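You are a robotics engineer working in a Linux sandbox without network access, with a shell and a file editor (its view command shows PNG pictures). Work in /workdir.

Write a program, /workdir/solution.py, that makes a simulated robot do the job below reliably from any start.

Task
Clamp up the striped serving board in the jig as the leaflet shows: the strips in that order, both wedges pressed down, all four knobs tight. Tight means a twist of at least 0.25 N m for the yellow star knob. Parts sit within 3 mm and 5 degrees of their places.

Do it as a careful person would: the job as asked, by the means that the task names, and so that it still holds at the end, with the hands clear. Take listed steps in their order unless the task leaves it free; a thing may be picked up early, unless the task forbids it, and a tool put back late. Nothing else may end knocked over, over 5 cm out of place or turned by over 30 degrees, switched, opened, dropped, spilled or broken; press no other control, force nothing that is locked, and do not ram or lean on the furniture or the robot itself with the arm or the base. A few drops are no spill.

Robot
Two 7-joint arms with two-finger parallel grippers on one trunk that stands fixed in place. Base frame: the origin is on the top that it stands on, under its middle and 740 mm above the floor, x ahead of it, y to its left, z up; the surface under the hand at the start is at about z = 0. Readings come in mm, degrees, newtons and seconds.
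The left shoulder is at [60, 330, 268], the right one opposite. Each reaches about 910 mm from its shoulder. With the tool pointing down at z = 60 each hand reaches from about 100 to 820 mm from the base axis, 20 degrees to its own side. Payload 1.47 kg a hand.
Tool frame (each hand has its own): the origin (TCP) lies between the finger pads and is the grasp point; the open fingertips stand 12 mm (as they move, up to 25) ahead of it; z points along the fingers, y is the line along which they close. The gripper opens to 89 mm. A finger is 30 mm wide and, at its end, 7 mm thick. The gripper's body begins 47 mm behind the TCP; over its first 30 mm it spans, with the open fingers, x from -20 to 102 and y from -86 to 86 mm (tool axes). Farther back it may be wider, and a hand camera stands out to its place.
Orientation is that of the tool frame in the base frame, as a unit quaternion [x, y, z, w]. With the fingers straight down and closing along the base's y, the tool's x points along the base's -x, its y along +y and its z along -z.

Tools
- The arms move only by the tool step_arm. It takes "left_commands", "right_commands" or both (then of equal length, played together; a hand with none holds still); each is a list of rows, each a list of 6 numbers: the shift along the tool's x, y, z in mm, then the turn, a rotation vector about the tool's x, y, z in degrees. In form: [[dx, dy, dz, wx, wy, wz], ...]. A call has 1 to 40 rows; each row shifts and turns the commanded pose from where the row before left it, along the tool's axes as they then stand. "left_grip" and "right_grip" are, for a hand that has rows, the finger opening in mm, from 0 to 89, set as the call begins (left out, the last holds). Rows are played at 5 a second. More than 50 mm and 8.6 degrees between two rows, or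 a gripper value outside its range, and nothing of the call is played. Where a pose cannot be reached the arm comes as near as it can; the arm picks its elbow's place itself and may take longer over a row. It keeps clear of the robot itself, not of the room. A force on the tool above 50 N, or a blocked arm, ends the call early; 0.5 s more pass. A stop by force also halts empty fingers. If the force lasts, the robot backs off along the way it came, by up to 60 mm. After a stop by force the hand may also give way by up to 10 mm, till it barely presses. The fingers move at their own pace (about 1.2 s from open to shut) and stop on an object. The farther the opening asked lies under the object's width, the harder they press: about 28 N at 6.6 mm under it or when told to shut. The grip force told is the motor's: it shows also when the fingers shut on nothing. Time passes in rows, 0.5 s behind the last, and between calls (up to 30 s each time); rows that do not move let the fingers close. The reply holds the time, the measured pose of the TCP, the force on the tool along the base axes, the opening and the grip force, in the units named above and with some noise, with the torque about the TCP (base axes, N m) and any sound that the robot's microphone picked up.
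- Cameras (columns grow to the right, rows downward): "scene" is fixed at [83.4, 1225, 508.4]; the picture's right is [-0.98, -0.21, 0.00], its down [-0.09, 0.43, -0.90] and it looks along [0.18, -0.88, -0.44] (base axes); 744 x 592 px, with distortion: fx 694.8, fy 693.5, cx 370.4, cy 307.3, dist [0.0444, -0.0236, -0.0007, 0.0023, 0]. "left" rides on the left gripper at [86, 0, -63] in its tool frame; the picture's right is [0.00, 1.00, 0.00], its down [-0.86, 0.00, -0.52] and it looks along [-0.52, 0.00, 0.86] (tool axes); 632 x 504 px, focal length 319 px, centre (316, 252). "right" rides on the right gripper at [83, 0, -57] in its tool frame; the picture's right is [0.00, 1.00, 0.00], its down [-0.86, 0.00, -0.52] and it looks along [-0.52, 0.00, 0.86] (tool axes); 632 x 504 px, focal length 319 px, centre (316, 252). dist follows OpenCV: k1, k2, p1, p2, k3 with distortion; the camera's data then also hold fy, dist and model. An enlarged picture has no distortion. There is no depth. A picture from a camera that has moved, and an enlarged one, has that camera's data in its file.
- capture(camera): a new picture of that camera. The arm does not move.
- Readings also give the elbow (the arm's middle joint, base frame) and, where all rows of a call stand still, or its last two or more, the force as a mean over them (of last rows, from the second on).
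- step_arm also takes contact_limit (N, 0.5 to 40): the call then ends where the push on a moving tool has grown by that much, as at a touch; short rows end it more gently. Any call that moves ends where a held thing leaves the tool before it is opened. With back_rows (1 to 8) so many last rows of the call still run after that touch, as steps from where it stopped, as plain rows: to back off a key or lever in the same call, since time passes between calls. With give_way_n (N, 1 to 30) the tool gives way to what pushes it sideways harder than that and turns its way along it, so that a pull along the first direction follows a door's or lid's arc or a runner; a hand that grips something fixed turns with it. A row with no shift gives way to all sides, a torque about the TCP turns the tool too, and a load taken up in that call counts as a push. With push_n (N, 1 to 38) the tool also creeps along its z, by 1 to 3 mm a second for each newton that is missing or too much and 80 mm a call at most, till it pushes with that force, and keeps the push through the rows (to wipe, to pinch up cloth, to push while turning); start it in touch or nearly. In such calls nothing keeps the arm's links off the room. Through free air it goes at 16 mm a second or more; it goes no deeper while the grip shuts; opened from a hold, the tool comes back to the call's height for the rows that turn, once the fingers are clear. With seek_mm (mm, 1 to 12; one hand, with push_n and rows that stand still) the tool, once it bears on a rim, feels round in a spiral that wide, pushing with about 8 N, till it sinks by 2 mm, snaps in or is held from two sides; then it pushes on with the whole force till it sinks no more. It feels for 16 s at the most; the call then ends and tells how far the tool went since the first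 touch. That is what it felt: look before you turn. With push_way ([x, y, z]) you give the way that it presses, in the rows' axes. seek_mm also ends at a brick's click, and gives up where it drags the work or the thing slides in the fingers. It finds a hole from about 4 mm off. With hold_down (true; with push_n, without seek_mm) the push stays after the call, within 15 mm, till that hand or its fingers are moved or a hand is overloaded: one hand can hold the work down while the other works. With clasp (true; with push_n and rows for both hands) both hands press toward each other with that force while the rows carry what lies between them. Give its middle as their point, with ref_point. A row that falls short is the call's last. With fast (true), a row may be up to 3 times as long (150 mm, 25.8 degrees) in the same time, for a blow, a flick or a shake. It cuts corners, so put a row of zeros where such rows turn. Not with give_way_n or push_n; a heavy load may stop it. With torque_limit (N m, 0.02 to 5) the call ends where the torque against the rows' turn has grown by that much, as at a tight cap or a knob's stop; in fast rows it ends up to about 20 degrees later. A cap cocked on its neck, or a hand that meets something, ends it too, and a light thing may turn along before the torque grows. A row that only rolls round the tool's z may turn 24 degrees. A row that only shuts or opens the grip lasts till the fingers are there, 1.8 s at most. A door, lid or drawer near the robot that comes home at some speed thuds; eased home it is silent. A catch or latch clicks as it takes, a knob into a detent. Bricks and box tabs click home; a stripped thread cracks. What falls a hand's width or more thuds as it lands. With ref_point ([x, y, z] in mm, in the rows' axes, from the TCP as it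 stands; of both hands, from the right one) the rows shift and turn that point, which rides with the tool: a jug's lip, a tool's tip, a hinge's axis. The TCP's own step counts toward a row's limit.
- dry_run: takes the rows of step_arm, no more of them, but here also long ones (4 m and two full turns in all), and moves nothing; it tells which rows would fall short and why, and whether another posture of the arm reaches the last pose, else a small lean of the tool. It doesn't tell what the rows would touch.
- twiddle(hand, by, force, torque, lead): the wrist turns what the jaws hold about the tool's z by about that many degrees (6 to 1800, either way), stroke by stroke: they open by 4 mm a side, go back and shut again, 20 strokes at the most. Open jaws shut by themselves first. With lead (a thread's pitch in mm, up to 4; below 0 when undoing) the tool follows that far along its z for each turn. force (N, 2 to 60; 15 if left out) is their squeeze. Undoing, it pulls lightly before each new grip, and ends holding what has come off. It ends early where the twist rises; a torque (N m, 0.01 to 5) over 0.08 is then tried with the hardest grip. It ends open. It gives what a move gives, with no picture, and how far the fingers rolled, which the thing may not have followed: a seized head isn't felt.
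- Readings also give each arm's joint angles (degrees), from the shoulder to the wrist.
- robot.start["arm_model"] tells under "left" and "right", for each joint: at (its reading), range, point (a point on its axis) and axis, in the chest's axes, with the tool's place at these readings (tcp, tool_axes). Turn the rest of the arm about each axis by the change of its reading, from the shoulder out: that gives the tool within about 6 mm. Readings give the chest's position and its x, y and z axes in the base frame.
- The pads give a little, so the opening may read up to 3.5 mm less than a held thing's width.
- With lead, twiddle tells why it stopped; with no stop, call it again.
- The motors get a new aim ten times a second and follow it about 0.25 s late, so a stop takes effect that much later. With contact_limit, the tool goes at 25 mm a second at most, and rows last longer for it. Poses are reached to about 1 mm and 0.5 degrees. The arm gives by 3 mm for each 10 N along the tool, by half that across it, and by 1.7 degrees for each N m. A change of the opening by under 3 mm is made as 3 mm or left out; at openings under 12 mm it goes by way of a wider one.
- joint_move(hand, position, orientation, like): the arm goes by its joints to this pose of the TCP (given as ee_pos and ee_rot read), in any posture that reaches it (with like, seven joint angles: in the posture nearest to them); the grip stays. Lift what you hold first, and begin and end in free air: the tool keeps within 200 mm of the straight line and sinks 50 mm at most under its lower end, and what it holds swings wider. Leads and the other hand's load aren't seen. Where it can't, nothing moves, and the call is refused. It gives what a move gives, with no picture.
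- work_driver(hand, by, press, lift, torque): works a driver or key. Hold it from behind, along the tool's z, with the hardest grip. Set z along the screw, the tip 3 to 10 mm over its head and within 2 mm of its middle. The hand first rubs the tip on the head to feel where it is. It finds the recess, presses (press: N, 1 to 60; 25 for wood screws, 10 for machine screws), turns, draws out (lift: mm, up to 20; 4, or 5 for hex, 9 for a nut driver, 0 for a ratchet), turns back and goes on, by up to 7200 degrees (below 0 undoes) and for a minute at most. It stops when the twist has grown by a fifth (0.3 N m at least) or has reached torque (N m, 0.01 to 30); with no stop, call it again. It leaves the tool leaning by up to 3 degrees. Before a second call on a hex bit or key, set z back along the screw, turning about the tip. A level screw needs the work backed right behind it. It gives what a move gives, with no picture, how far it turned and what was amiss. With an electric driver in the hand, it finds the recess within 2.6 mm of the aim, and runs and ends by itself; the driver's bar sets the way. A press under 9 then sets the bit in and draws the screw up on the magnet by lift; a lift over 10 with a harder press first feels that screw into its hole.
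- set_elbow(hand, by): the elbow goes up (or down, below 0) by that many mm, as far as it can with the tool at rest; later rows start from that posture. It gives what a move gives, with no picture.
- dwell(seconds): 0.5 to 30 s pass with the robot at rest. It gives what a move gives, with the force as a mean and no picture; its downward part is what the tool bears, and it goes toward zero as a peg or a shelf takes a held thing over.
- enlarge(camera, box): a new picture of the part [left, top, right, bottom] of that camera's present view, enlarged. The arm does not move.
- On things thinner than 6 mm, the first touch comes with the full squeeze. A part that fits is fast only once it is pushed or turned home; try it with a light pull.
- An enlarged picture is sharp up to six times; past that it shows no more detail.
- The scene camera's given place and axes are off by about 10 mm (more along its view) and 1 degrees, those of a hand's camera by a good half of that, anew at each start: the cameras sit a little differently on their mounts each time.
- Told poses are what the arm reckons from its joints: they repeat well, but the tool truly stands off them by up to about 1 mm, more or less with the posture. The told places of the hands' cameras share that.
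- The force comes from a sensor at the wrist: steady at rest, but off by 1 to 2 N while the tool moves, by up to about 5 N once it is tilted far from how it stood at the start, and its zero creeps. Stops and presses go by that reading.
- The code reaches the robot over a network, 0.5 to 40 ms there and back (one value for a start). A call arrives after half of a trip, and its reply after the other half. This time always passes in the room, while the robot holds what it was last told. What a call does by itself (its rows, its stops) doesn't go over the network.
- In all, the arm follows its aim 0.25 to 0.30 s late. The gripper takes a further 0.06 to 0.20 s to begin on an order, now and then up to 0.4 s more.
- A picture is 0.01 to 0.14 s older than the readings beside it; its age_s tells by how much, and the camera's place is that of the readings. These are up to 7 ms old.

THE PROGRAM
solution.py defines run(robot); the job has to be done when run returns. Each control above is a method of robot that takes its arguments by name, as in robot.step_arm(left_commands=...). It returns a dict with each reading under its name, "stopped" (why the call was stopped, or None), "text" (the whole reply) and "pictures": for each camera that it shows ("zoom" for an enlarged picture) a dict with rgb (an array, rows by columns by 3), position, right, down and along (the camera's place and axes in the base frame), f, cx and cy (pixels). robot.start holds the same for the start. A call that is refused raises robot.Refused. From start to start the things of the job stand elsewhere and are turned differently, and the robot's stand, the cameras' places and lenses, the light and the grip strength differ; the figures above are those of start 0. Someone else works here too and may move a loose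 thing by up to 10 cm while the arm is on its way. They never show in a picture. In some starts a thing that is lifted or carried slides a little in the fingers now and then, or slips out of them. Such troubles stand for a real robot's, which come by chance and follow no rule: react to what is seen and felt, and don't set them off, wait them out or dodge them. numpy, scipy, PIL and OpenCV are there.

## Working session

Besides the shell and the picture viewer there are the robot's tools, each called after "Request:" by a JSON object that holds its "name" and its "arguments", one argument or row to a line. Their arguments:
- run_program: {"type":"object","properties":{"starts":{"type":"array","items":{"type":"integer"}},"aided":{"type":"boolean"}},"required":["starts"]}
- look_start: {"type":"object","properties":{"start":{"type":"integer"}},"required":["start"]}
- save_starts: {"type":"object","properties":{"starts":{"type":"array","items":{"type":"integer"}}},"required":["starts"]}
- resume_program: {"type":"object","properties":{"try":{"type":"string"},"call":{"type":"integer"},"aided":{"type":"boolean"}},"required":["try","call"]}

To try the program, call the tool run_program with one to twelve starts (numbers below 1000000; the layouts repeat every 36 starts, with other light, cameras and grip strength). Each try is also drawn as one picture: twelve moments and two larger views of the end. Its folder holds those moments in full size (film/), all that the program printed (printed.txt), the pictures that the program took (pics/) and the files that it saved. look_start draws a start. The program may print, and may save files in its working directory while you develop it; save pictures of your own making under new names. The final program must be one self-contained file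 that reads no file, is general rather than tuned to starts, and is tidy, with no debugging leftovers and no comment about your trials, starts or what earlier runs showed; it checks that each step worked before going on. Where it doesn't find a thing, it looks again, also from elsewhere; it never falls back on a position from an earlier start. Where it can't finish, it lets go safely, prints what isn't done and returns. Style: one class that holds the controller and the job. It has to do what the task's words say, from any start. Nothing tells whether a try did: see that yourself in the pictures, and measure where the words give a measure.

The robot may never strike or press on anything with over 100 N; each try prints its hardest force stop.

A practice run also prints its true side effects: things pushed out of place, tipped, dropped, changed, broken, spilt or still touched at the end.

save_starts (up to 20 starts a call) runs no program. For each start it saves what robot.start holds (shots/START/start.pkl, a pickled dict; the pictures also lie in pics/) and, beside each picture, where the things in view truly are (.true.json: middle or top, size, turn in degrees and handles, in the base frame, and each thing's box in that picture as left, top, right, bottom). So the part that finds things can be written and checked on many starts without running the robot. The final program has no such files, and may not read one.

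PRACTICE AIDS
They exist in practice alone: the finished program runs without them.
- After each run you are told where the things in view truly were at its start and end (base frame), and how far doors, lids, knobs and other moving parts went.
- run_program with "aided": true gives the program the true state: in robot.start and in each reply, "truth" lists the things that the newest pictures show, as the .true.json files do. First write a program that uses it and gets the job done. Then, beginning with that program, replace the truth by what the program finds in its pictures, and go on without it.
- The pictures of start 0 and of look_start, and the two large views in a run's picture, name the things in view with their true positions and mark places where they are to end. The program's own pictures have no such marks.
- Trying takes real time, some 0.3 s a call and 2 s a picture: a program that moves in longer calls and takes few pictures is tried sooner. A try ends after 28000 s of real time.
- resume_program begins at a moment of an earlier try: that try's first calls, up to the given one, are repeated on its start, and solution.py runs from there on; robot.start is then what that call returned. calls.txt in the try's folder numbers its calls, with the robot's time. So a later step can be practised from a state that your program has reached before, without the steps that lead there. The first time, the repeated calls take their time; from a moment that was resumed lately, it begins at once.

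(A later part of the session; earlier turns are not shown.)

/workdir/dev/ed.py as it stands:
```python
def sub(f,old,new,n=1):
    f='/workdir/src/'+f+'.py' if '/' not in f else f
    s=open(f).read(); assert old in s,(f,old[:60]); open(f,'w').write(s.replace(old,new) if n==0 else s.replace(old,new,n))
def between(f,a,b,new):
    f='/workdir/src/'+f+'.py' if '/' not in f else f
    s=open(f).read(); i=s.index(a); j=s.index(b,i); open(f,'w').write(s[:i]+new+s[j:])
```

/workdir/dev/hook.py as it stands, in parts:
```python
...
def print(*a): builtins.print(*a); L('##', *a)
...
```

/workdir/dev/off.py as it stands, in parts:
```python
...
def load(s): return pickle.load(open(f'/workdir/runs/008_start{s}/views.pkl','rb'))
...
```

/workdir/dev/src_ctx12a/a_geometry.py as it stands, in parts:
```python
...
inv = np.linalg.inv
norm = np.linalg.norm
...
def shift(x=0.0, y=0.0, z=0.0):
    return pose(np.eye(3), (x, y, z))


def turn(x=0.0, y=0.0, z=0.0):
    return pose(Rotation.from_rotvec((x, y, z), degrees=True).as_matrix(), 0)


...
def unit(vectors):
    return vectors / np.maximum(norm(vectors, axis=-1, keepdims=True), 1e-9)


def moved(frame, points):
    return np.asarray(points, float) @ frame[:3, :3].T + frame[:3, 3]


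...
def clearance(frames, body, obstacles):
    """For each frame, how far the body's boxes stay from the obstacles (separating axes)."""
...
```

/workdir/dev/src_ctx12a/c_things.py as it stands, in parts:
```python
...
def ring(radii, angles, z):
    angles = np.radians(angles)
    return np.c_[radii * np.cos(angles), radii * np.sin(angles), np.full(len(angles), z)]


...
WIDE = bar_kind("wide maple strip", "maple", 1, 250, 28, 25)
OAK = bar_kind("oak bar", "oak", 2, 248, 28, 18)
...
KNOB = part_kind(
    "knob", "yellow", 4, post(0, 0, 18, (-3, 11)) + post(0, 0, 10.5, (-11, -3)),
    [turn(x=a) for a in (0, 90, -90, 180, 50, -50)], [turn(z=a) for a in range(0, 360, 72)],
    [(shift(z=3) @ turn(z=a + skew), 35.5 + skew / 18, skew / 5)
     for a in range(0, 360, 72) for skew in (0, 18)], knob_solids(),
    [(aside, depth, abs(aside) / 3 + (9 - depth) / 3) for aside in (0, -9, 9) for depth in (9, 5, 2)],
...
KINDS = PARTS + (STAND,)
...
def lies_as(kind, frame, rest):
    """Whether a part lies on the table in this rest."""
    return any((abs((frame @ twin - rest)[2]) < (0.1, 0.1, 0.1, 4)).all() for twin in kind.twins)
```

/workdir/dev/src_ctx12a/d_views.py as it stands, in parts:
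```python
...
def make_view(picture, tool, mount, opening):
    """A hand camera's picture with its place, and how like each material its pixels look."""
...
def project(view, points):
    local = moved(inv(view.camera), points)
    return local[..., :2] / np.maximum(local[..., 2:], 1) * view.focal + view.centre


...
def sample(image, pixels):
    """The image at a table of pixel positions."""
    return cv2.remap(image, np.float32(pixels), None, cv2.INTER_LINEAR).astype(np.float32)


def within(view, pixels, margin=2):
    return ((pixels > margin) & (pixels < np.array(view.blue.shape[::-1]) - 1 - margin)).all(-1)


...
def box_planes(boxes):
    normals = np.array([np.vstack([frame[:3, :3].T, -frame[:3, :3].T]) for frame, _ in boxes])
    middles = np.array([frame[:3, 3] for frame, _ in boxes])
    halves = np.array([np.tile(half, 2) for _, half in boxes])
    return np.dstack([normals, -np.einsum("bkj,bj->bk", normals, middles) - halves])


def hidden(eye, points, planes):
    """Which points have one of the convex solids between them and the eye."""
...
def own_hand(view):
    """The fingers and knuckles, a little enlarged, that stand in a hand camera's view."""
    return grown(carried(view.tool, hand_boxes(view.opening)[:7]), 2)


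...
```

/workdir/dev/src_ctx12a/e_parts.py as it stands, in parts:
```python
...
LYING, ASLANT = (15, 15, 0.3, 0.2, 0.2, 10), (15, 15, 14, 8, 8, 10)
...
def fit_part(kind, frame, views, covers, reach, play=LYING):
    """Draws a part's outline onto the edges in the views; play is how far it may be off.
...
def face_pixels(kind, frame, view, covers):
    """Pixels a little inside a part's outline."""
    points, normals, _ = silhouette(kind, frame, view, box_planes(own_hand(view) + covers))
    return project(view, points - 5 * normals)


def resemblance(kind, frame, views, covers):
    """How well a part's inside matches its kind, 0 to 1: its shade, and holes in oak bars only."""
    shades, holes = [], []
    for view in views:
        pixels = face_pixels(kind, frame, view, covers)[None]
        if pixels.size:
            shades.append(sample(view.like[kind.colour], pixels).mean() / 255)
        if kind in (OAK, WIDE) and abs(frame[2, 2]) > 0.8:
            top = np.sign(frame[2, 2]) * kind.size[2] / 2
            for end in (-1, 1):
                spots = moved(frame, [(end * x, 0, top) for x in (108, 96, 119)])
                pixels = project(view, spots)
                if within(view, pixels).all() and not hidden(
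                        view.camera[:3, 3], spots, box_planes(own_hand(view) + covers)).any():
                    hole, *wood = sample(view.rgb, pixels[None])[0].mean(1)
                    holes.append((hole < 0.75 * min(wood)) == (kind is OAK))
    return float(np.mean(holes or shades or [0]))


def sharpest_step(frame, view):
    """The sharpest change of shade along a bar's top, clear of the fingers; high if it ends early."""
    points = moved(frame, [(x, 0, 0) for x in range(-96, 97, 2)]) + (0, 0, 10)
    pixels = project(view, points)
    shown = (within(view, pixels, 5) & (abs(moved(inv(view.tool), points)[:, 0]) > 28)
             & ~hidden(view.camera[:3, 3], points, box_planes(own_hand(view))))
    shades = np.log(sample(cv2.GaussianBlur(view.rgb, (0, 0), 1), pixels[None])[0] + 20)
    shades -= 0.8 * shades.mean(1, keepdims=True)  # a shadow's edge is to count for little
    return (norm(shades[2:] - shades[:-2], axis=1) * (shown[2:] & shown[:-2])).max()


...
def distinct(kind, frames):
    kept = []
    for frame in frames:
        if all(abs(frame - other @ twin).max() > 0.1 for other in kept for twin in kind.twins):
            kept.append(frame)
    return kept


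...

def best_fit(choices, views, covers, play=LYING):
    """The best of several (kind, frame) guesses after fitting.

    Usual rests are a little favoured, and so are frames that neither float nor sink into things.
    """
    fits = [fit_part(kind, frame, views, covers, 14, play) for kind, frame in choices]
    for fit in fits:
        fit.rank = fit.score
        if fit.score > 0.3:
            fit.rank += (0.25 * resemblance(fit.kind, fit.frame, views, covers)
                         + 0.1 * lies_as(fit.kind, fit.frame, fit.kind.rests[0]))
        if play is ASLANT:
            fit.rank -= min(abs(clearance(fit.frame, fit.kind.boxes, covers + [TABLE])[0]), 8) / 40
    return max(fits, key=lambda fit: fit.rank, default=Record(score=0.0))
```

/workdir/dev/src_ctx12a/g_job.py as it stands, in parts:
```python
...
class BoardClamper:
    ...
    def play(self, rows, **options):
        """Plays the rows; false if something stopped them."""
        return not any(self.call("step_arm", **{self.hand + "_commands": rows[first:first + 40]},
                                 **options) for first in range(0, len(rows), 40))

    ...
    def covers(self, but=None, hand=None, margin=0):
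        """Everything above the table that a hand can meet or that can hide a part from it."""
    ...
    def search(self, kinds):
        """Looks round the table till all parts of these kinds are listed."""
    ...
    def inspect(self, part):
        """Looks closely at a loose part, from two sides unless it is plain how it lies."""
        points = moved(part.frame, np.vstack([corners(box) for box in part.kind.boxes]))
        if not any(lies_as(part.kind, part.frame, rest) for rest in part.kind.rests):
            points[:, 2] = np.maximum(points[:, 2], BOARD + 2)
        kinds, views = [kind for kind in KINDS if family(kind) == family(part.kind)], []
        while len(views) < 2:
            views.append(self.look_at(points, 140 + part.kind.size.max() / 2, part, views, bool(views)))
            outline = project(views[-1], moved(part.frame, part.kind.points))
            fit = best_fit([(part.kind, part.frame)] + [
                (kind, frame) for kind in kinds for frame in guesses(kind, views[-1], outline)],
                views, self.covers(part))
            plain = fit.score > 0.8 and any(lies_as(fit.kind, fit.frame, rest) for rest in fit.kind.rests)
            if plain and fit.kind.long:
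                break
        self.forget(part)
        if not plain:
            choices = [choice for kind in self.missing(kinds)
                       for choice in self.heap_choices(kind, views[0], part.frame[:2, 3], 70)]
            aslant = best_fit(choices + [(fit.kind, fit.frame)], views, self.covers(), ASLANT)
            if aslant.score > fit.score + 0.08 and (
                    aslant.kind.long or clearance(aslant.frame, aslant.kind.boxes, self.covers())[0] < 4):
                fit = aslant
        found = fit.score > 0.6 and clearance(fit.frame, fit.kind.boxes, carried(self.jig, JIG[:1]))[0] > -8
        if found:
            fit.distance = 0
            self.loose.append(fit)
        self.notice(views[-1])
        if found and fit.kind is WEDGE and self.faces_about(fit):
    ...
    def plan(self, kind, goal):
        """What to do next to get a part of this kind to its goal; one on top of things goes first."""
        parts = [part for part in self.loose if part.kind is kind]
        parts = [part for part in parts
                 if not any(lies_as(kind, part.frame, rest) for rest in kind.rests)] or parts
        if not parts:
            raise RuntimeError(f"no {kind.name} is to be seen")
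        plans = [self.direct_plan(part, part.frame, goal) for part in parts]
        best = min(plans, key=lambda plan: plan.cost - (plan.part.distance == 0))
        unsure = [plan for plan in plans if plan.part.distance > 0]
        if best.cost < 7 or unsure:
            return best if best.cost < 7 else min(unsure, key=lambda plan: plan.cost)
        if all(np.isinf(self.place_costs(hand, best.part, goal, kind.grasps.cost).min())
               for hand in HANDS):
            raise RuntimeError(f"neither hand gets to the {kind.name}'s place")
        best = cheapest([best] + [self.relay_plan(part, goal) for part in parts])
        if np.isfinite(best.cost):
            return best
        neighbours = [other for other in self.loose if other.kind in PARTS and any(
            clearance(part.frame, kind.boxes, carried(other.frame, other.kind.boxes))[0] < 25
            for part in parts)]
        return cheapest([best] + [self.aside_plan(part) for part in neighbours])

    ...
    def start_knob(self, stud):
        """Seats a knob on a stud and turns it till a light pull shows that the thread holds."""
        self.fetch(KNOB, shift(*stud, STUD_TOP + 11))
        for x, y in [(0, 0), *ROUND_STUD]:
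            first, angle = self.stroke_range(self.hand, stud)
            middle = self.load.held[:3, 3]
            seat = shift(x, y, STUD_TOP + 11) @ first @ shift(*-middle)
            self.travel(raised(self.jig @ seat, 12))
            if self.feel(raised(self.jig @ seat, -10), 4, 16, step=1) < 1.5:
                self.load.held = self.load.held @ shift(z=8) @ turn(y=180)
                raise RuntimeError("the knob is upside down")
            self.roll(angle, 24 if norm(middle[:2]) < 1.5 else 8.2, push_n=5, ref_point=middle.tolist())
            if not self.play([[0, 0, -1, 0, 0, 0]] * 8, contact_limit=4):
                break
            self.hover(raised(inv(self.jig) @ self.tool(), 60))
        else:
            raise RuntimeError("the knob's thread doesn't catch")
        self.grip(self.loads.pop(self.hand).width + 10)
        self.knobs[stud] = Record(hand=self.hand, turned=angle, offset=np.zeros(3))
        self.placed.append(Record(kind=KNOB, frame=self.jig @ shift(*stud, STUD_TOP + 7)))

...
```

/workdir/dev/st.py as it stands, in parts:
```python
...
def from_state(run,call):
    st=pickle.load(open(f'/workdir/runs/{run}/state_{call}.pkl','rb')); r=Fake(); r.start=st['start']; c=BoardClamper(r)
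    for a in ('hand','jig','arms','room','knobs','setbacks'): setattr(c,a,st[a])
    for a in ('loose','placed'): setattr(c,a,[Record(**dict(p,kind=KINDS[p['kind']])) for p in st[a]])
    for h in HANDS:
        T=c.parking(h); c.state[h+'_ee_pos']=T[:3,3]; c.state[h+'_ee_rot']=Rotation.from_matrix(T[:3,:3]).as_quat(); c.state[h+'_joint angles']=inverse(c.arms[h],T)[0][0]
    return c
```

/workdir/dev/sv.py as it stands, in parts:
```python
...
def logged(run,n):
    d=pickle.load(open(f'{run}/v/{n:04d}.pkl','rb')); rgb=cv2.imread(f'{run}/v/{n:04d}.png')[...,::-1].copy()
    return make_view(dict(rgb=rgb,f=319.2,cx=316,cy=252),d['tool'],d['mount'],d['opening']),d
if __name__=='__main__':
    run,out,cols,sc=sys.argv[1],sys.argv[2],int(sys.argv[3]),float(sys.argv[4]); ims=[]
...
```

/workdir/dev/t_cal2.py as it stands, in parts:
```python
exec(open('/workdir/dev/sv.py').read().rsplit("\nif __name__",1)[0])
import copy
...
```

```bash
cd /workdir; cat src/d_views.py | sed -n 1,125p; cat dev/off.py dev/st.py
```

```text
# ---------------------------------------------------------------- pictures

# Shades of each material: log red/green, log blue/green and log brightness, against the table's.
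PALETTE = {
    "cherry": [(0.45, -0.34, 0.5), (0.46, -0.37, -0.3), (0.30, -0.14, 0.7)],
    "walnut": [(0.35, -0.19, 0.0), (0.34, -0.20, -0.7), (0.24, -0.09, 0.2)],
    "maple": [(0.02, -0.13, 1.05), (0.06, -0.16, 0.5), (0.07, -0.18, 0.0), (-0.07, -0.08, 1.15)],
    "oak": [(0.16, -0.27, 0.8), (0.19, -0.34, -0.1), (0.11, -0.14, 0.9)],
    "green": [(-0.31, -0.27, 0.6), (-0.27, -0.31, -0.2), (-0.24, -0.12, 0.7)],
    "red": [(0.76, -0.14, 0.1), (0.79, -0.17, -0.7), (0.58, -0.07, 0.3)],
    "yellow": [(0.18, -0.90, 0.7), (0.2, -0.85, 0.0), (0.08, -0.58, 0.9)],
    "ground": [(0, 0, -0.8), (0, 0, -0.2), (0, 0, 0.3), (-0.05, 0.01, 0.8), (-0.06, 0.05, 1.2),
               (0.04, -0.06, -0.2), (-0.23, 0.24, 0.4), (-0.2, 0.22, -0.4)]}
FAMILIES = (("cherry", "walnut"), ("maple", "oak"), ("green",), ("red",), ("yellow",))


def make_view(picture, tool, mount, opening):
    """A hand camera's picture with its place, and how like each material its pixels look."""
    rgb = np.asarray(picture["rgb"], np.uint8)
    logs = np.log(cv2.GaussianBlur(rgb.astype(np.float32), (0, 0), 0.8) + 8)
    shade = np.dstack([logs[..., ::2] - logs[..., 1:2], logs[..., 1]])
    upper = shade[:2 * len(shade) // 3:4, ::4].reshape(-1, 3)
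    grey = upper[(abs(upper - (0.06, -0.08, 4.35)) < (0.2, 0.2, 0.9)).all(1)]
    if len(grey):
        grey = grey[grey[:, 2] <= np.percentile(grey[:, 2], 70)]
    table = np.median(grey, axis=0) if len(grey) else np.float32((0.06, -0.08, 4.35))
    shade -= table
    red, blue, level = (np.ascontiguousarray(plane) for plane in shade.transpose(2, 0, 1))
    squares = {colour: np.min([(red - r) ** 2 + (blue - b) ** 2 + ((level - l) / 7) ** 2
                             for r, b, l in shades], 0) for colour, shades in PALETTE.items()}
    odds = {colour: 1 / (square + 0.002) ** 3 for colour, square in squares.items()}
    odds["maple"] += odds["ground"] * 9 * (logs[..., 1] > np.log(250))
    total = sum(odds.values()) / 255
    like = {family: sum(odds[colour] for colour in family) for family in FAMILIES}
    like = {key: (value / total).astype(np.uint8) for key, value in {**like, **odds}.items()}
    return Record(rgb=rgb, like=like, blue=blue - red, table=np.exp(table[2]) - 8, tool=tool,
                  opening=opening, camera=tool @ mount, focal=picture["f"],
                  centre=np.array([picture["cx"], picture["cy"]]) - 0.5)


def project(view, points):
    local = moved(inv(view.camera), points)
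    return local[..., :2] / np.maximum(local[..., 2:], 1) * view.focal + view.centre


def onto(view, pixels, z):
    """Where the pixels' rays meet the level z."""
    flat = (np.asarray(pixels, float) - view.centre) / view.focal
    rays = flat @ view.camera[:3, :2].T + view.camera[:3, 2]
    eye = view.camera[:3, 3]
    return eye + rays * (z - eye[2]) / np.minimum(rays[..., 2:], -0.01)


def sample(image, pixels):
    """The image at a table of pixel positions."""
    return cv2.remap(image, np.float32(pixels), None, cv2.INTER_LINEAR).astype(np.float32)


def within(view, pixels, margin=2):
    return ((pixels > margin) & (pixels < np.array(view.blue.shape[::-1]) - 1 - margin)).all(-1)


def grid(xs, ys, z):
    return np.stack(np.broadcast_arrays(xs[None, :], ys[:, None], z), -1)


def box_planes(boxes):
    normals = np.array([np.vstack([frame[:3, :3].T, -frame[:3, :3].T]) for frame, _ in boxes])
    middles = np.array([frame[:3, 3] for frame, _ in boxes])
    halves = np.array([np.tile(half, 2) for _, half in boxes])
    return np.dstack([normals, -np.einsum("bkj,bj->bk", normals, middles) - halves])


def hidden(eye, points, planes):
    """Which points have one of the convex solids between them and the eye."""
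    start = planes[..., :3] @ eye + planes[..., 3]
    end = np.einsum("skj,nj->nsk", planes[..., :3], points) + planes[..., 3]
    share = start / np.where(abs(start - end) < 1e-9, 1e-9, start - end)
    enter = np.where(end < start, share, 0).max(2)
    leave = np.where(end >= start, share, 1).min(2)
    return (np.maximum(enter, 0) < np.minimum(leave, 1)).any(1)


def own_hand(view):
    """The fingers and knuckles, a little enlarged, that stand in a hand camera's view."""
    return grown(carried(view.tool, hand_boxes(view.opening)[:7]), 2)


def paint_over(image, view, boxes, value):
    """Fills the image with a value wherever the view shows one of the boxes."""
    for box in grown(boxes, 2):
        if (moved(inv(view.camera), corners(box))[:, 2] > 10).all():
            cv2.fillConvexPoly(image, cv2.convexHull(np.int32(project(view, corners(box)).round())),
                               value)


def best_match(chart, xs, ys, reach, shape, yaws=(0, 180)):
    """How well and where a shape best matches a chart; it gives its inside and its surround."""
    cell = xs[1] - xs[0]
    steps = np.arange(-reach, reach + 1, cell)
    matches = []
    for yaw in np.arange(*yaws, 100 * cell / reach):
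        x, y, _ = moved(turn(z=-yaw), grid(steps, steps, 0.0)).transpose(2, 0, 1)
        inside, surround = shape(x, abs(y))
        weights = np.float32(inside / inside.sum() - surround / surround.sum())
        _, score, _, (column, row) = cv2.minMaxLoc(cv2.matchTemplate(chart, weights, cv2.TM_CCORR))
        matches.append((score, shift(xs[column] + reach, ys[row] + reach) @ turn(z=yaw)))
    return max(matches, key=lambda match: match[0])


# ---------------------------------------------------------------- seeing the jig

def outline_jig(views, middle, reach, cell):
    """The jig's frame, to about a cell, from where its blue fences and rails lie."""
    def fences(x, y):
        inside = (abs(x) < 150) & (y < 123) & ((y > FENCE) | (abs(abs(x) - 133.5) < 6.5))
        return inside, ~inside

    xs, ys = (np.arange(m - r, m + r, cell) for m, r in zip(middle, reach))
    votes = seen = 0
    for view in views:
        pixels = project(view, grid(xs, ys, 46.0))
        votes = votes + sample(np.float32(view.blue > 0.3), pixels)
"""offline helpers: exec the source pieces, load saved views"""
import glob,pickle,sys,time,numpy as np
np.set_printoptions(suppress=True,precision=2,linewidth=170)
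SRC=''.join(open(f).read() for f in sorted(glob.glob('/workdir/src/[a-z]_*.py')))
exec(compile(SRC,'solution_src','exec'),globals())
TK={'cherry strip':CHERRY,'narrow maple strip':NARROW,'walnut strip':WALNUT,'wide maple strip':WIDE,'oak clamping bar':OAK,'pressure bar':PRESSURE_BAR,'wedge':WEDGE,'yellow star knob':KNOB,'wedge stand':STAND}
def true_pose(t):
    k=TK[t['name']]; c=np.array(t['centre']); a=t['yaw']
    if k is OAK: a+=90
    if k is PRESSURE_BAR: c=c-[0,0,10]
    T=shift(*c)@turn(z=a)@turn(x=t['tilt'] if k is WEDGE else 0)
    if k in (CHERRY,NARROW,WALNUT,WIDE) and T[2,3]==13: T[2,3]=12.5
    return T
def truth_of(V):
    th={}
    for v in V:
        for t in v['truth'] or []: th[(t['name'],tuple(t['centre']))]=t
    return list(th.values())
STARTS=(4,6,11,13,15,16,24,27,32,34)
def load(s): return pickle.load(open(f'/workdir/runs/008_start{s}/views.pkl','rb'))
def calibrated(s):
    """views with mounts fitted on all of a start's pictures"""
    C=pickle.load(open('/workdir/dev/mounts.pkl','rb')); V=load(s); out=[]; jig=None
    for h in HANDS:
        vs=[make_view(v['pic'],v['tool'],C[s,h],v['opening']) for v in V if v['hand']==h]
        jig,m,n=fit_screws(vs,C[s,h,'jig'],C[s,h],6)
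        for w,v in zip(vs,[v for v in V if v['hand']==h]): w.tag=v['tag']; w.hand=h
        out+=vs
    return out,jig,truth_of(V)
import json
def layout(s):
    th={}
    for f in glob.glob(f'/workdir/shots/{s%36}/**/*.true.json',recursive=True):
        j=json.load(open(f)); j=j if isinstance(j,list) else j.get('things',j)
        for t in j: th[(t['name'],tuple(t['centre']))]=t
    return list(th.values())
def draw(v,fits,scale=2,covers=[]):
    im=cv2.resize(v.rgb[...,::-1],None,fx=scale,fy=scale,interpolation=cv2.INTER_CUBIC)
    for k,T in fits:
        p,n,_=silhouette(k,T,v,box_planes(own_hand(v)+covers))
        for u in (project(v,p)+.5)*scale-.5: cv2.circle(im,tuple(int(round(x*16)) for x in u),16,(255,255,0),-1,cv2.LINE_AA,4)
    return im
"""offline controller from a saved state: from_state(run, call)"""
exec(open('/workdir/dev/off.py').read())
class Fake:
    Refused=ValueError
def from_state(run,call):
    st=pickle.load(open(f'/workdir/runs/{run}/state_{call}.pkl','rb')); r=Fake(); r.start=st['start']; c=BoardClamper(r)
    for a in ('hand','jig','arms','room','knobs','setbacks'): setattr(c,a,st[a])
    for a in ('loose','placed'): setattr(c,a,[Record(**dict(p,kind=KINDS[p['kind']])) for p in st[a]])
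    for h in HANDS:
        T=c.parking(h); c.state[h+'_ee_pos']=T[:3,3]; c.state[h+'_ee_rot']=Rotation.from_matrix(T[:3,:3]).as_quat(); c.state[h+'_joint angles']=inverse(c.arms[h],T)[0][0]
    return c
```

```bash
cd /workdir; cat > dev/knobset.py <<'E'
"""collects logged knob inspections (pairs of views) with the true tilt"""
exec(open('/workdir/dev/off.py').read())
import re,os
out=[]
for log in sorted(glob.glob('runs/0[234]*_start*/log.txt')):
    run=os.path.dirname(log); pend=[]
    for l in open(log):
        m=re.match(r'(\d+) LOOK look_at inspect',l)
        if m: pend.append(int(m.group(1)))
        elif l.startswith('   inspect'):
            if len(pend)>=2:
                try: ds=[pickle.load(open(f'{run}/v/{n:04d}.pkl','rb')) for n in pend[-2:]]
                except Exception: ds=None
                if ds and ds[0].get('truth'):
                    cam=ds[0]['tool']@ds[0]['mount']
                    def off(p): q=moved(inv(cam),np.array(p,float)); return norm(q[:2])/max(q[2],1)
                    parts=[(off(T[:3,3]),k,T) for k,T in ds[0]['loose']]
                    ts=[t for t in ds[0]['truth'] if t['name']=='yellow star knob']
                    if parts and ts:
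                        _,k,T=min(parts,key=lambda p:p[0])
                        t=min(ts,key=lambda t:norm(np.array(t['centre'])-T[:3,3]))
                        if KINDS[k] is KNOB and norm(np.array(t['centre'])-T[:3,3])<70: out.append((run,pend[-2:],T,t))
            pend=[]
pickle.dump(out,open('dev/knobset.pkl','wb'))
print(len(out))
for run,ns,T,t in out:
    if t['tilt']>3 or t['centre'][2]>12: print(run,ns,t['centre'],t['tilt'],t['foot_top_z'])
E
python3 dev/knobset.py
```

```text
430
runs/035_start15 [108, 111] [148.0, -177.0, 11.0] 180 [0.0, 22.0]
runs/038_start32 [852, 854] [475.0, -52.0, 16.0] 57 [-5.0, 37.0]
runs/038_start33 [840, 842] [264.0, -6.0, 11.0] 180 [0.0, 22.0]
runs/038_start6 [602, 604] [182.0, 133.0, 11.0] 180 [0.0, 22.0]
runs/040_start48 [1056, 1060] [551.0, 170.0, 19.0] 145 [-4.0, 43.0]
runs/040_start70 [929, 932] [224.0, 497.0, 11.0] 180 [0.0, 22.0]
runs/040_start70 [1134, 1137] [373.0, 84.0, 18.0] 90 [-5.0, 41.0]
runs/040_start75 [1107, 1112] [459.0, 349.0, 18.0] 90 [-8.0, 43.0]
runs/040_start78 [1048, 1051] [121.0, 86.0, 16.0] 51 [-10.0, 41.0]
runs/040_start78 [1077, 1080] [111.0, 120.0, 18.0] 90 [0.0, 36.0]
runs/040_start78 [1169, 1172] [56.0, -237.0, 16.0] 50 [-10.0, 41.0]
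runs/040_start78 [1187, 1190] [56.0, -237.0, 16.0] 50 [-10.0, 41.0]
runs/040_start78 [1216, 1219] [56.0, -237.0, 16.0] 50 [-10.0, 41.0]
runs/040_start78 [1237, 1240] [56.0, -237.0, 16.0] 50 [-10.0, 41.0]
runs/040_start78 [1257, 1260] [56.0, -237.0, 16.0] 50 [-10.0, 41.0]
runs/040_start78 [1278, 1281] [56.0, -237.0, 16.0] 50 [-10.0, 41.0]
runs/040_start78 [1300, 1303] [56.0, -237.0, 16.0] 50 [-10.0, 41.0]
runs/040_start78 [1328, 1331] [56.0, -237.0, 16.0] 50 [-10.0, 41.0]
runs/040_start78 [1346, 1349] [56.0, -237.0, 16.0] 50 [-10.0, 41.0]
runs/040_start78 [1376, 1379] [56.0, -237.0, 16.0] 50 [-10.0, 41.0]
```

```bash
cd /workdir; cat > /tmp/crop.py <<'E'
exec(open('/workdir/dev/sv.py').read().split("if __name__")[0])
S=pickle.load(open('dev/knobset.pkl','rb'))
ims=[]
pick=[s for s in S if s[3]['tilt']<3][5::70]+[s for s in S if s[3]['tilt']>3][:11]
for run,ns,T,t in pick:
    for n in ns:
        v,d=logged(run,n); c=np.array(t['centre']); u=project(v,c); r=30*v.focal/moved(inv(v.camera),c)[2]; k=190/(2*r)
        M=np.array([[k,0,95-k*u[0]],[0,k,95-k*u[1]]]); im=cv2.warpAffine(v.rgb[...,::-1].copy(),M,(190,190),flags=cv2.INTER_CUBIC)
        if t['tilt']<3:
            F=fit_part(KNOB,shift(*c)@turn(z=t['yaw']),[v],[],6).frame
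            for z,col in ((11,(255,0,0)),(3,(0,255,0)),(-3,(0,0,255))):
                p=M@[*project(v,moved(F,np.array([0,0,z]))),1]; cv2.circle(im,tuple(int(x) for x in p),1,col,-1)
        cv2.putText(im,str(t['tilt']),(2,12),0,.45,(255,0,255)); ims.append(im)
while len(ims)%8: ims.append(ims[0]*0)
cv2.imwrite('/tmp/a.jpg',np.vstack([np.hstack(ims[i:i+8]) for i in range(0,len(ims),8)]))
E
python3 /tmp/crop.py
```

```text
(no output)
```

View /tmp/a.jpg

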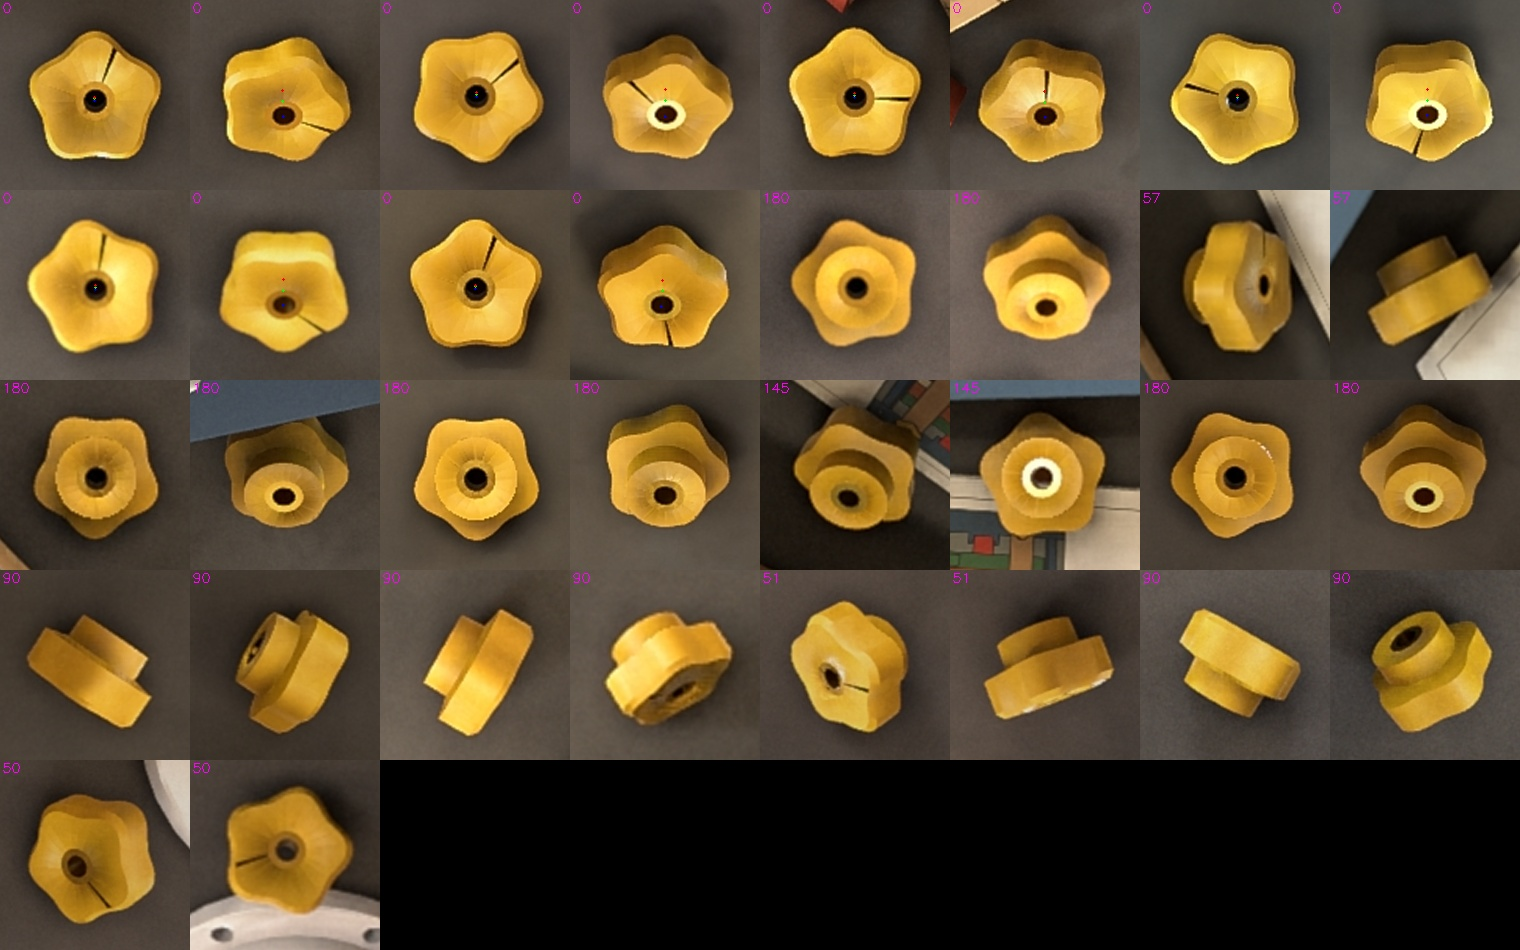

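```bash
cd /workdir; cat > dev/t_knob.py <<'E'
"""t_knob.py [all]: replays logged knob inspections through inspect()"""
exec(open('/workdir/dev/st.py').read())
def logged(run,n):
    d=pickle.load(open(f'{run}/v/{n:04d}.pkl','rb')); rgb=cv2.imread(f'{run}/v/{n:04d}.png')[...,::-1].copy()
    v=make_view(dict(rgb=rgb,f=319.2,cx=316,cy=252),d['tool'],d['mount'],d['opening']); v.hand=d['hand']; return v,d
S=pickle.load(open('dev/knobset.pkl','rb'))
odd=[s for s in S if s[3]['tilt']>3]; up=[s for s in S if s[3]['tilt']<=3 and s[0]>='runs/029']
sel=odd if len(sys.argv)<2 else up[int(sys.argv[2])::int(sys.argv[1])]
cache={}
for run,ns,T,t in sel:
    calls=sorted(int(f.split('_')[-1][:-4]) for f in glob.glob(run+'/state_*.pkl')); k=max([x for x in calls if x<=ns[0]] or calls[:1])
    try: c=from_state(run[5:],k)
    except Exception as e: continue
    V=[logged(run,n) for n in ns]; d=V[0][1]; c.jig=d['jig']; c.hand=d['hand']
    c.loose=[Record(kind=KINDS[a],frame=F,distance=0) for a,F in d['loose']]; c.placed=[Record(kind=KINDS[a],frame=F) for a,F in d['placed']]
    part=min(c.loose,key=lambda p:norm(p.frame-T)); it=iter(V); c.look_at=lambda *a,**k: next(it)[0]; c.notice=lambda v:None
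    t0=time.time(); c.inspect(part); f=c.loose[-1]
    if not hasattr(f,'score'): print(run,ns,t['tilt'],'NOT FOUND'); continue
    tilt=np.degrees(np.arccos(np.clip(f.frame[2,2],-1,1))); err=f.frame[:3,3]-t['centre']; dt=time.time()-t0
    bad=abs(tilt-t['tilt'])>10 or norm(err)>3.5
    if len(sys.argv)<2 or bad or f.score<.85 or dt>2: print(run[5:],ns,'true',t['tilt'],'got %.0f score %.2f res %.2f'%(tilt,f.score,resemblance(KNOB,f.frame,[v for v,_ in V],c.covers(f))),err.round(1),'%.1fs'%dt,'BAD'*int(bad))
print('n',len(sel))
E
python3 dev/t_knob.py; python3 dev/t_knob.py 3 0
```

```text
035_start15 [108, 111] true 180 got 180 score 0.92 res 0.99 [ 0.1 -0.4  0.1] 1.5s 
038_start32 [852, 854] true 57 got 57 score 0.91 res 0.99 [0.1 0.  1. ] 9.8s 
038_start33 [840, 842] true 180 got 180 score 0.93 res 0.99 [-0.2  0.3 -0.2] 1.9s 
038_start6 [602, 604] true 180 got 180 score 0.93 res 0.99 [ 0.1  0.3 -0. ] 1.8s 
040_start48 [1056, 1060] true 145 got 6 score 0.91 res 0.99 [ 2.4 -0.7 -4.3] 9.6s BAD
040_start70 [929, 932] true 180 got 180 score 0.91 res 0.97 [-0.   0.   0.1] 1.8s 
040_start70 [1134, 1137] true 90 got 90 score 0.86 res 0.99 [-0.1  0.2 -0.4] 1.8s 
040_start75 [1107, 1112] true 90 got 90 score 0.84 res 0.99 [-0.4  0.4 -0.4] 1.9s 
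040_start78 [1048, 1051] true 51 got 50 score 0.83 res 0.99 [-0.1 -0.  -0.4] 1.8s 
040_start78 [1077, 1080] true 90 got 90 score 0.86 res 0.97 [ 0.2 -0.7  0.9] 1.8s 
040_start78 [1169, 1172] true 50 got 0 score 0.84 res 0.98 [ 0.1  1.6 -4.9] 1.6s BAD
040_start78 [1187, 1190] true 50 got 0 score 0.80 res 0.98 [ 0.4  1.4 -4.7] 7.1s BAD
040_start78 [1216, 1219] true 50 got 0 score 0.79 res 0.99 [ 0.8  1.4 -4.6] 8.1s BAD
040_start78 [1237, 1240] true 50 got 0 score 0.76 res 0.99 [ 1.   1.9 -4.4] 7.4s BAD
040_start78 [1257, 1260] true 50 got 0 score 0.76 res 0.98 [ 1.   1.5 -4.3] 7.3s BAD
040_start78 [1278, 1281] true 50 got 0 score 0.79 res 0.99 [ 0.9  1.5 -4.1] 7.1s BAD
040_start78 [1300, 1303] true 50 got 0 score 0.76 res 0.98 [ 1.1  1.7 -3.9] 7.0s BAD
040_start78 [1328, 1331] true 50 got 0 score 0.80 res 0.98 [ 0.1  1.5 -3.8] 1.8s BAD
040_start78 [1346, 1349] true 50 got 0 score 0.79 res 0.98 [ 0.6  1.3 -4.8] 7.7s BAD
040_start78 [1376, 1379] true 50 got 0 score 0.78 res 0.98 [ 0.8  1.6 -4.6] 7.4s BAD
n 20
029_start5 [579, 581] true 0 got 0 score 0.95 res 0.99 [-0.1 -0.1  0.3] 2.0s 
029_start5 [804, 807] true 0 got 0 score 0.96 res 0.99 [-0.2 -0.3  0.2] 2.0s 
029_start8 [589, 591] true 0 got 0 score 0.96 res 0.99 [-1.1 -0.4  0.1] 2.0s 
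032_start10 [545, 547] true 0 got 0 score 0.80 res 0.68 [-0.1  0.1  0.3] 7.3s 
032_start10 [722, 724] true 0 got 0 score 0.83 res 0.90 [0.3 0.4 0.1] 1.8s 
032_start18 [741, 743] true 0 got 0 score 0.85 res 0.95 [-0.3  1.2  0.7] 2.0s 
runs/036_start22 [79, 81] 0 NOT FOUND
037_start26 [568, 570] true 0 got 0 score 0.95 res 0.99 [ 0.1 -0.4  0.4] 2.1s 
037_start26 [739, 741] true 0 got 0 score 0.95 res 0.99 [-0.4 -0.4  0.3] 2.1s 
037_start26 [813, 815] true 0 got 0 score 0.96 res 0.99 [-0.6 -0.5  0.3] 2.1s 
037_start27 [567, 568] true 0 got 0 score 0.96 res 1.00 [-60.3  32.5   0. ] 1.9s BAD
037_start27 [1012, 1014] true 0 got 0 score 0.95 res 1.00 [-0.1 -0.2  0.2] 2.1s 
037_start27 [1092, 1094] true 0 got 0 score 0.94 res 0.99 [ 0.2 -0.8  0.3] 2.1s 
037_start27 [1450, 1452] true 0 got 0 score 0.93 res 1.00 [-0.4 -1.1  0.2] 2.0s 
037_start27 [2170, 2172] true 0 got 0 score 0.96 res 0.99 [-0.1 -0.   0.1] 2.0s 
038_start15 [692, 695] true 0 got 0 score 0.79 res 0.99 [-3.5 -0.6  0. ] 2.6s BAD
runs/038_start21 [1033, 1035] 0 NOT FOUND
038_start21 [1211, 1214] true 0 got 0 score 0.94 res 0.99 [0.9 0.2 0.3] 2.0s 
038_start32 [872, 874] true 0 got 0 score 0.96 res 0.99 [ 0.2 -0.6  0.2] 2.0s 
038_start32 [969, 971] true 0 got 0 score 0.96 res 1.00 [1.9 1.4 0.4] 2.1s 
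runs/038_start6 [803, 805] 0 NOT FOUND
039_start27 [125, 127] true 0 got 0 score 0.94 res 0.99 [-0.3  0.5  0.1] 2.1s 
039_start39 [77, 82] true 0 got 0 score 0.92 res 0.99 [ 4.1 -0.9  0.4] 1.9s BAD
runs/040_start75 [1141, 1144] 0 NOT FOUND
040_start78 [873, 876] true 0 got 0 score 0.74 res 0.99 [-0.2  0.6  0.1] 11.4s 
040_start78 [1039, 1043] true 0 got 0 score 0.95 res 0.98 [-0.3 -0.3  0. ] 2.1s 
n 113
```

```bash
cd /workdir; python3 - <<'E'
import glob,re
import numpy as np
rows=[]
for log in sorted(glob.glob('runs/0[34]*_start*/log.txt')):
    if log<'runs/037': continue
    L=open(log).read().split('\n')
    for i,l in enumerate(L):
        if ' step start_knob 8 ' in l:
            g=lambda l:(eval(re.search(r' p (\[.*?\])',l).group(1))[2],eval(re.search(r' F (\[.*?\])',l).group(1))[2])
            j=i-1
            if 'roll<start_knob' not in L[j]: continue
            k=j
            while 'feel<start_knob' not in L[k]: k-=1
            m=re.search(r'stopped in row (\d+)',l)
            rows.append((log[5:-8],l.split()[0],float(L[k+1].split()[1]),g(L[k])[0]-g(L[j])[0],g(L[j])[1],int(m.group(1)) if m else 0,g(l)[0]-g(L[j])[0],g(l)[1]))
print(len(rows))
for r in rows[::4]+[r for r in rows if r[5]==0]: print('%s %s feel %.1f sank %.1f F %.1f row %d rose %.1f F %.1f'%r)
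A=np.array([r[2:] for r in rows]); s=A[:,3]>0
print(np.percentile(A[s],[0,5,50,95,100],axis=0).round(1))
E
```

```text
Traceback (most recent call last):
  File "<stdin>", line 15, in <module>
  File "<stdin>", line 9, in <lambda>
AttributeError: 'NoneType' object has no attribute 'group'
```

```bash
cd /workdir; cat > dev/t_pull.py <<'E'
import glob,re,sys
import numpy as np
rows=[]
for log in sorted(glob.glob('runs/0[34]*_start*/log.txt')):
    if log<'runs/'+sys.argv[1]: continue
    L=open(log).read().split('\n')
    for i,l in enumerate(L):
        if ' step start_knob 8 ' in l:
            g=lambda l:(eval(re.search(r' p (\[.*?\])',l).group(1))[2],eval(re.search(r' F (\[.*?\])',l).group(1))[2])
            j=i-1
            if 'roll<start_knob' not in L[j]: continue
            k=j
            while ' step feel<start_knob' not in L[k]: k-=1
            m=re.search(r'stopped in row (\d+)',l)
            rows.append((log[5:-8],l.split()[0],float(L[k+1].split()[1]),g(L[k])[0]-g(L[j])[0],g(L[j])[1],int(m.group(1)) if m else 0,g(l)[0]-g(L[j])[0],g(l)[1]))
print(len(rows))
for r in rows[::6]+[r for r in rows if r[5]==0]: print('%s %s feel %.1f sank %.1f F %.1f row %d rose %.1f F %.1f'%r)
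A=np.array([r[2:] for r in rows]); s=A[:,3]>0
print(np.percentile(A[s],[0,5,50,95,100],axis=0).round(1))
E
python3 dev/t_pull.py 032
```

```text
Traceback (most recent call last):
  File "/workdir/dev/t_pull.py", line 15, in <module>
    rows.append((log[5:-8],l.split()[0],float(L[k+1].split()[1]),g(L[k])[0]-g(L[j])[0],g(L[j])[1],int(m.group(1)) if m else 0,g(l)[0]-g(L[j])[0],g(l)[1]))
                                                                            ~^^^^^^
  File "/workdir/dev/t_pull.py", line 9, in <lambda>
    g=lambda l:(eval(re.search(r' p (\[.*?\])',l).group(1))[2],eval(re.search(r' F (\[.*?\])',l).group(1))[2])
                     ^^^^^^^^^^^^^^^^^^^^^^^^^^^^^^^^^^
AttributeError: 'NoneType' object has no attribute 'group'
```

```bash
cd /workdir; sed -i "s/if ' step start_knob 8 ' in l:/if ' step start_knob 8 ' in l and ' F [' in l:/; s/if 'roll<start_knob' not in L\[j\]: continue/if 'roll<start_knob' not in L[j] or ' F [' not in L[j]: continue/; s/while ' step feel<start_knob' not in L\[k\]: k-=1/while not L[k+1].startswith('   feel'): k-=1/" dev/t_pull.py; python3 dev/t_pull.py 032
```

```text
123
032_start10 519 feel 4.6 sank 1.2 F 4.0 row 6 rose 0.0 F -0.4
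032_start12 739 feel 4.2 sank 1.1 F 6.6 row 3 rose 0.0 F 1.6
032_start15 543 feel 4.3 sank 1.1 F 5.4 row 5 rose 0.0 F 0.6
032_start18 558 feel 4.0 sank 0.8 F 2.0 row 4 rose 0.0 F 0.0
032_start19 644 feel 4.6 sank 0.7 F 4.9 row 6 rose 0.0 F 0.0
036_start0 213 feel 10.4 sank 0.7 F 2.2 row 4 rose 0.0 F -0.9
037_start22 866 feel 9.8 sank 0.2 F 4.4 row 6 rose 0.0 F 0.4
037_start23 806 feel 11.3 sank 1.1 F 3.8 row 3 rose 0.0 F 0.4
037_start28 547 feel 9.8 sank 0.9 F 5.5 row 4 rose 0.0 F 1.0
037_start29 651 feel 9.1 sank 1.1 F 6.1 row 6 rose 0.0 F -0.7
038_start15 712 feel 9.8 sank 1.5 F 5.5 row 3 rose 0.0 F 0.6
038_start21 1360 feel 11.0 sank 1.3 F 4.4 row 3 rose 0.0 F -1.1
038_start3 685 feel 10.1 sank 0.5 F 2.8 row 3 rose 0.0 F 0.1
038_start31 921 feel 9.8 sank 0.9 F 5.2 row 5 rose 0.0 F -0.1
038_start33 679 feel 10.7 sank 2.3 F 3.2 row 5 rose 0.0 F -0.5
038_start34 807 feel 9.5 sank 1.3 F 4.4 row 4 rose 0.0 F 0.6
038_start6 626 feel 9.4 sank 1.2 F 4.6 row 3 rose 0.0 F -0.5
040_start48 1220 feel 3.7 sank 0.1 F 4.1 row 0 rose 5.7 F -0.7
040_start61 752 feel 9.8 sank 1.2 F 3.2 row 5 rose 0.0 F 0.0
040_start70 1089 feel 9.4 sank 1.4 F 3.7 row 3 rose 0.0 F 0.1
040_start78 898 feel 12.1 sank 2.6 F 3.1 row 3 rose 0.0 F -1.4
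037_start23 792 feel 10.8 sank 0.1 F 5.4 row 0 rose 3.5 F -0.5
037_start23 799 feel 11.0 sank 0.5 F 5.4 row 0 rose 4.3 F -0.5
038_start34 646 feel 12.6 sank 1.5 F 4.9 row 0 rose 6.2 F 0.7
040_start48 1207 feel 8.0 sank 12.9 F 3.6 row 0 rose 5.5 F -1.9
040_start48 1220 feel 3.7 sank 0.1 F 4.1 row 0 rose 5.7 F -0.7
[[ 0.1 -0.1  0.2  1.  -1.  -2.2]
 [ 4.   0.5  2.7  2.   0.  -1.3]
 [ 9.5  1.1  4.6  4.   0.  -0.1]
 [11.4  2.7  6.4  6.   0.1  1. ]
 [12.1  8.2  7.3  7.   0.5  1.6]]
```

```bash
cd /workdir; cat > /tmp/e1.py <<'E'
exec(open('/workdir/dev/ed.py').read())
between('e_parts','def resemblance(','def sharpest_step(','''def hole_spots(kind, frame, view):
    """Where a part of this shape would show a hole: its middle, then spots beside it."""
    facing = unit(moved(inv(frame), view.camera[:3, 3]))[2]
    face = np.sign(facing) * kind.size[2] / 2
    if kind is KNOB and abs(facing) > 0.45:
        return [moved(frame, ring(np.array([0, 8.5, 8.5, 8.5]), (0, 90, 210, 330), face))]
    if kind in (OAK, WIDE) and abs(frame[2, 2]) > 0.8:
        return [moved(frame, [(end * x, 0, face) for x in (108, 96, 119)]) for end in (-1, 1)]
    return []


def resemblance(kind, frame, views, covers):
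    """How well a part's inside matches its kind, 0 to 1: by its holes, or else by its shade."""
    shades, holes = [], []
    for view in views:
        pixels = face_pixels(kind, frame, view, covers)[None]
        if pixels.size:
            shades.append(sample(view.like[kind.colour], pixels).mean() / 255)
        for spots in hole_spots(kind, frame, view):
            pixels = project(view, spots)
            if within(view, pixels).all() and not hidden(
                    view.camera[:3, 3], spots, box_planes(own_hand(view) + covers)).any():
                hole, *beside = sample(view.rgb, pixels[None])[0].mean(1)
                holes.append((hole < 0.75 * np.sort(beside)[-2]) == (kind is not WIDE))
    return float(np.mean(holes or shades or [0]))


''')
sub('e_parts','''        fit.rank = fit.score
        if fit.score > 0.3:
            fit.rank += (0.25 * resemblance(fit.kind, fit.frame, views, covers)
                         + 0.1 * lies_as(fit.kind, fit.frame, fit.kind.rests[0]))
''','''        fit.likeness = resemblance(fit.kind, fit.frame, views, covers) if fit.score > 0.3 else 0
        fit.merit = fit.score + 0.25 * fit.likeness
        fit.rank = fit.merit + 0.1 * lies_as(fit.kind, fit.frame, fit.kind.rests[0]) * (fit.likeness > 0.6)
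''')
sub('e_parts','''def best_fit(''','''def tumbled(frame):
    """Frames for a knob that is where this one is, but may lean any way."""
    ways = [turn(z=yaw) @ turn(x=tilt) for yaw in range(0, 360, 45) for tilt in range(-150, 181, 30)]
    return [shift(*frame[:3, 3]) @ way for way in distinct(KNOB, ways)]


def best_fit(''')
sub('g_job','''            plain = fit.score > 0.8 and any(lies_as(fit.kind, fit.frame, rest) for rest in fit.kind.rests)
''','''            plain = (fit.score > 0.8 and (fit.kind is not KNOB or fit.merit > 1.13)
                     and any(lies_as(fit.kind, fit.frame, rest) for rest in fit.kind.rests))
''')
sub('g_job','''            if aslant.score > fit.score + 0.08 and (''','''            if aslant.kind is KNOB:
                choices = [(KNOB, frame) for frame in [aslant.frame] + tumbled(aslant.frame)]
                aslant = best_fit(choices, views, self.covers(), ASLANT)
            if aslant.merit > fit.merit + 0.08 and (''')
E
python3 /tmp/e1.py; cat dev/ed.py; python3 dev/t_knob.py
```

```text
def sub(f,old,new,n=1):
    f='/workdir/src/'+f+'.py' if '/' not in f else f
    s=open(f).read(); assert old in s,(f,old[:60]); open(f,'w').write(s.replace(old,new) if n==0 else s.replace(old,new,n))
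def between(f,a,b,new):
    f='/workdir/src/'+f+'.py' if '/' not in f else f
    s=open(f).read(); i=s.index(a); j=s.index(b,i); open(f,'w').write(s[:i]+new+s[j:])
035_start15 [108, 111] true 180 got 180 score 0.92 res 1.00 [ 0.1 -0.4  0.1] 1.9s 
038_start32 [852, 854] true 57 got 57 score 0.91 res 1.00 [0.  0.  1.1] 16.1s 
038_start33 [840, 842] true 180 got 180 score 0.93 res 1.00 [-0.2  0.3 -0.2] 2.1s 
038_start6 [602, 604] true 180 got 180 score 0.93 res 1.00 [ 0.1  0.3 -0. ] 1.9s 
040_start48 [1056, 1060] true 145 got 141 score 0.92 res 1.00 [-0.9 -0.5  2.3] 15.5s 
040_start70 [929, 932] true 180 got 180 score 0.91 res 1.00 [-0.   0.   0.1] 1.9s 
040_start70 [1134, 1137] true 90 got 90 score 0.86 res 0.99 [-0.1  0.2 -0.4] 13.7s 
040_start75 [1107, 1112] true 90 got 90 score 0.84 res 0.99 [-0.4  0.4 -0.4] 13.6s 
040_start78 [1048, 1051] true 51 got 50 score 0.83 res 1.00 [-0.1 -0.  -0.4] 14.6s 
040_start78 [1077, 1080] true 90 got 90 score 0.86 res 1.00 [ 0.2 -0.7  0.9] 13.6s 
040_start78 [1169, 1172] true 50 got 0 score 0.84 res 0.00 [ 0.1  1.6 -4.9] 13.7s BAD
040_start78 [1187, 1190] true 50 got 50 score 0.87 res 1.00 [-0.9  1.   0.8] 13.9s 
040_start78 [1216, 1219] true 50 got 50 score 0.82 res 1.00 [ 1.5 -0.  -0.8] 13.9s 
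040_start78 [1237, 1240] true 50 got 50 score 0.83 res 1.00 [ 1.5  0.3 -0.8] 13.1s 
040_start78 [1257, 1260] true 50 got 50 score 0.82 res 1.00 [ 1.5  0.  -0.7] 12.9s 
040_start78 [1278, 1281] true 50 got 50 score 0.83 res 1.00 [ 1.6 -0.  -0.7] 13.0s 
040_start78 [1300, 1303] true 50 got 50 score 0.83 res 1.00 [ 1.6  0.1 -0.8] 13.1s 
040_start78 [1328, 1331] true 50 got 50 score 0.87 res 1.00 [ 0.9  0.1 -0.7] 13.0s 
040_start78 [1346, 1349] true 50 got 50 score 0.87 res 1.00 [ 0.8  0.2 -0.7] 13.1s 
040_start78 [1376, 1379] true 50 got 50 score 0.82 res 1.00 [ 1.6  0.1 -0.7] 13.2s 
n 20
```

```bash
cd /workdir; cat > /tmp/e2.py <<'E'
exec(open('/workdir/dev/ed.py').read())
s=open('src/c_things.py').read()
s+='''

def on_table(part):
    """Whether a part lies in one of its rests, rather than aslant or on top of something."""
    return any(lies_as(part.kind, part.frame, rest) for rest in part.kind.rests)
'''
open('src/c_things.py','w').write(s)
sub('g_job','''        if not any(lies_as(part.kind, part.frame, rest) for rest in part.kind.rests):
            points''','''        if not on_table(part):
            points''')
sub('g_job','''            plain = (fit.score > 0.8 and (fit.kind is not KNOB or fit.merit > 1.13)
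                     and any(lies_as(fit.kind, fit.frame, rest) for rest in fit.kind.rests))
''','''            plain = fit.score > 0.8 and on_table(fit) and (fit.kind is not KNOB or fit.merit > 1.12)
''')
sub('g_job','''            if aslant.merit > fit.merit + 0.08 and (
                    aslant.kind.long or clearance(aslant.frame, aslant.kind.boxes, self.covers())[0] < 4):
''','''            borne = on_table(aslant) or clearance(aslant.frame, aslant.kind.boxes, self.covers())[0] < 4
            if aslant.merit > fit.merit + 0.08 and (borne or aslant.kind.long):
''')
sub('g_job','''        parts = [part for part in parts
                 if not any(lies_as(kind, part.frame, rest) for rest in kind.rests)] or parts
''','''        parts = [part for part in parts if not on_table(part)] or parts
''')
sub('g_job','''            if not self.play([[0, 0, -1, 0, 0, 0]] * 8, contact_limit=4):
                break
''','''            # The first pull may stop just because it takes the push off.
            if not any(self.play([[0, 0, -1, 0, 0, 0]] * 8, contact_limit=4) for _ in range(2)):
                break
''')
E
python3 /tmp/e2.py; python3 dev/t_knob.py | grep -c . ; python3 dev/t_knob.py | grep "1169\|BAD" ; python3 dev/t_knob.py 3 0 | grep "BAD\|NOT\|^n\|[0-9][0-9]\.[0-9]s"
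```

```text
21
040_start78 [1169, 1172] true 50 got 0 score 0.84 res 0.00 [ 0.1  1.6 -4.9] 13.6s BAD
Still running in the background as job /tmp/bash_jobs.1000/f11968096351 (pid 15962).
```

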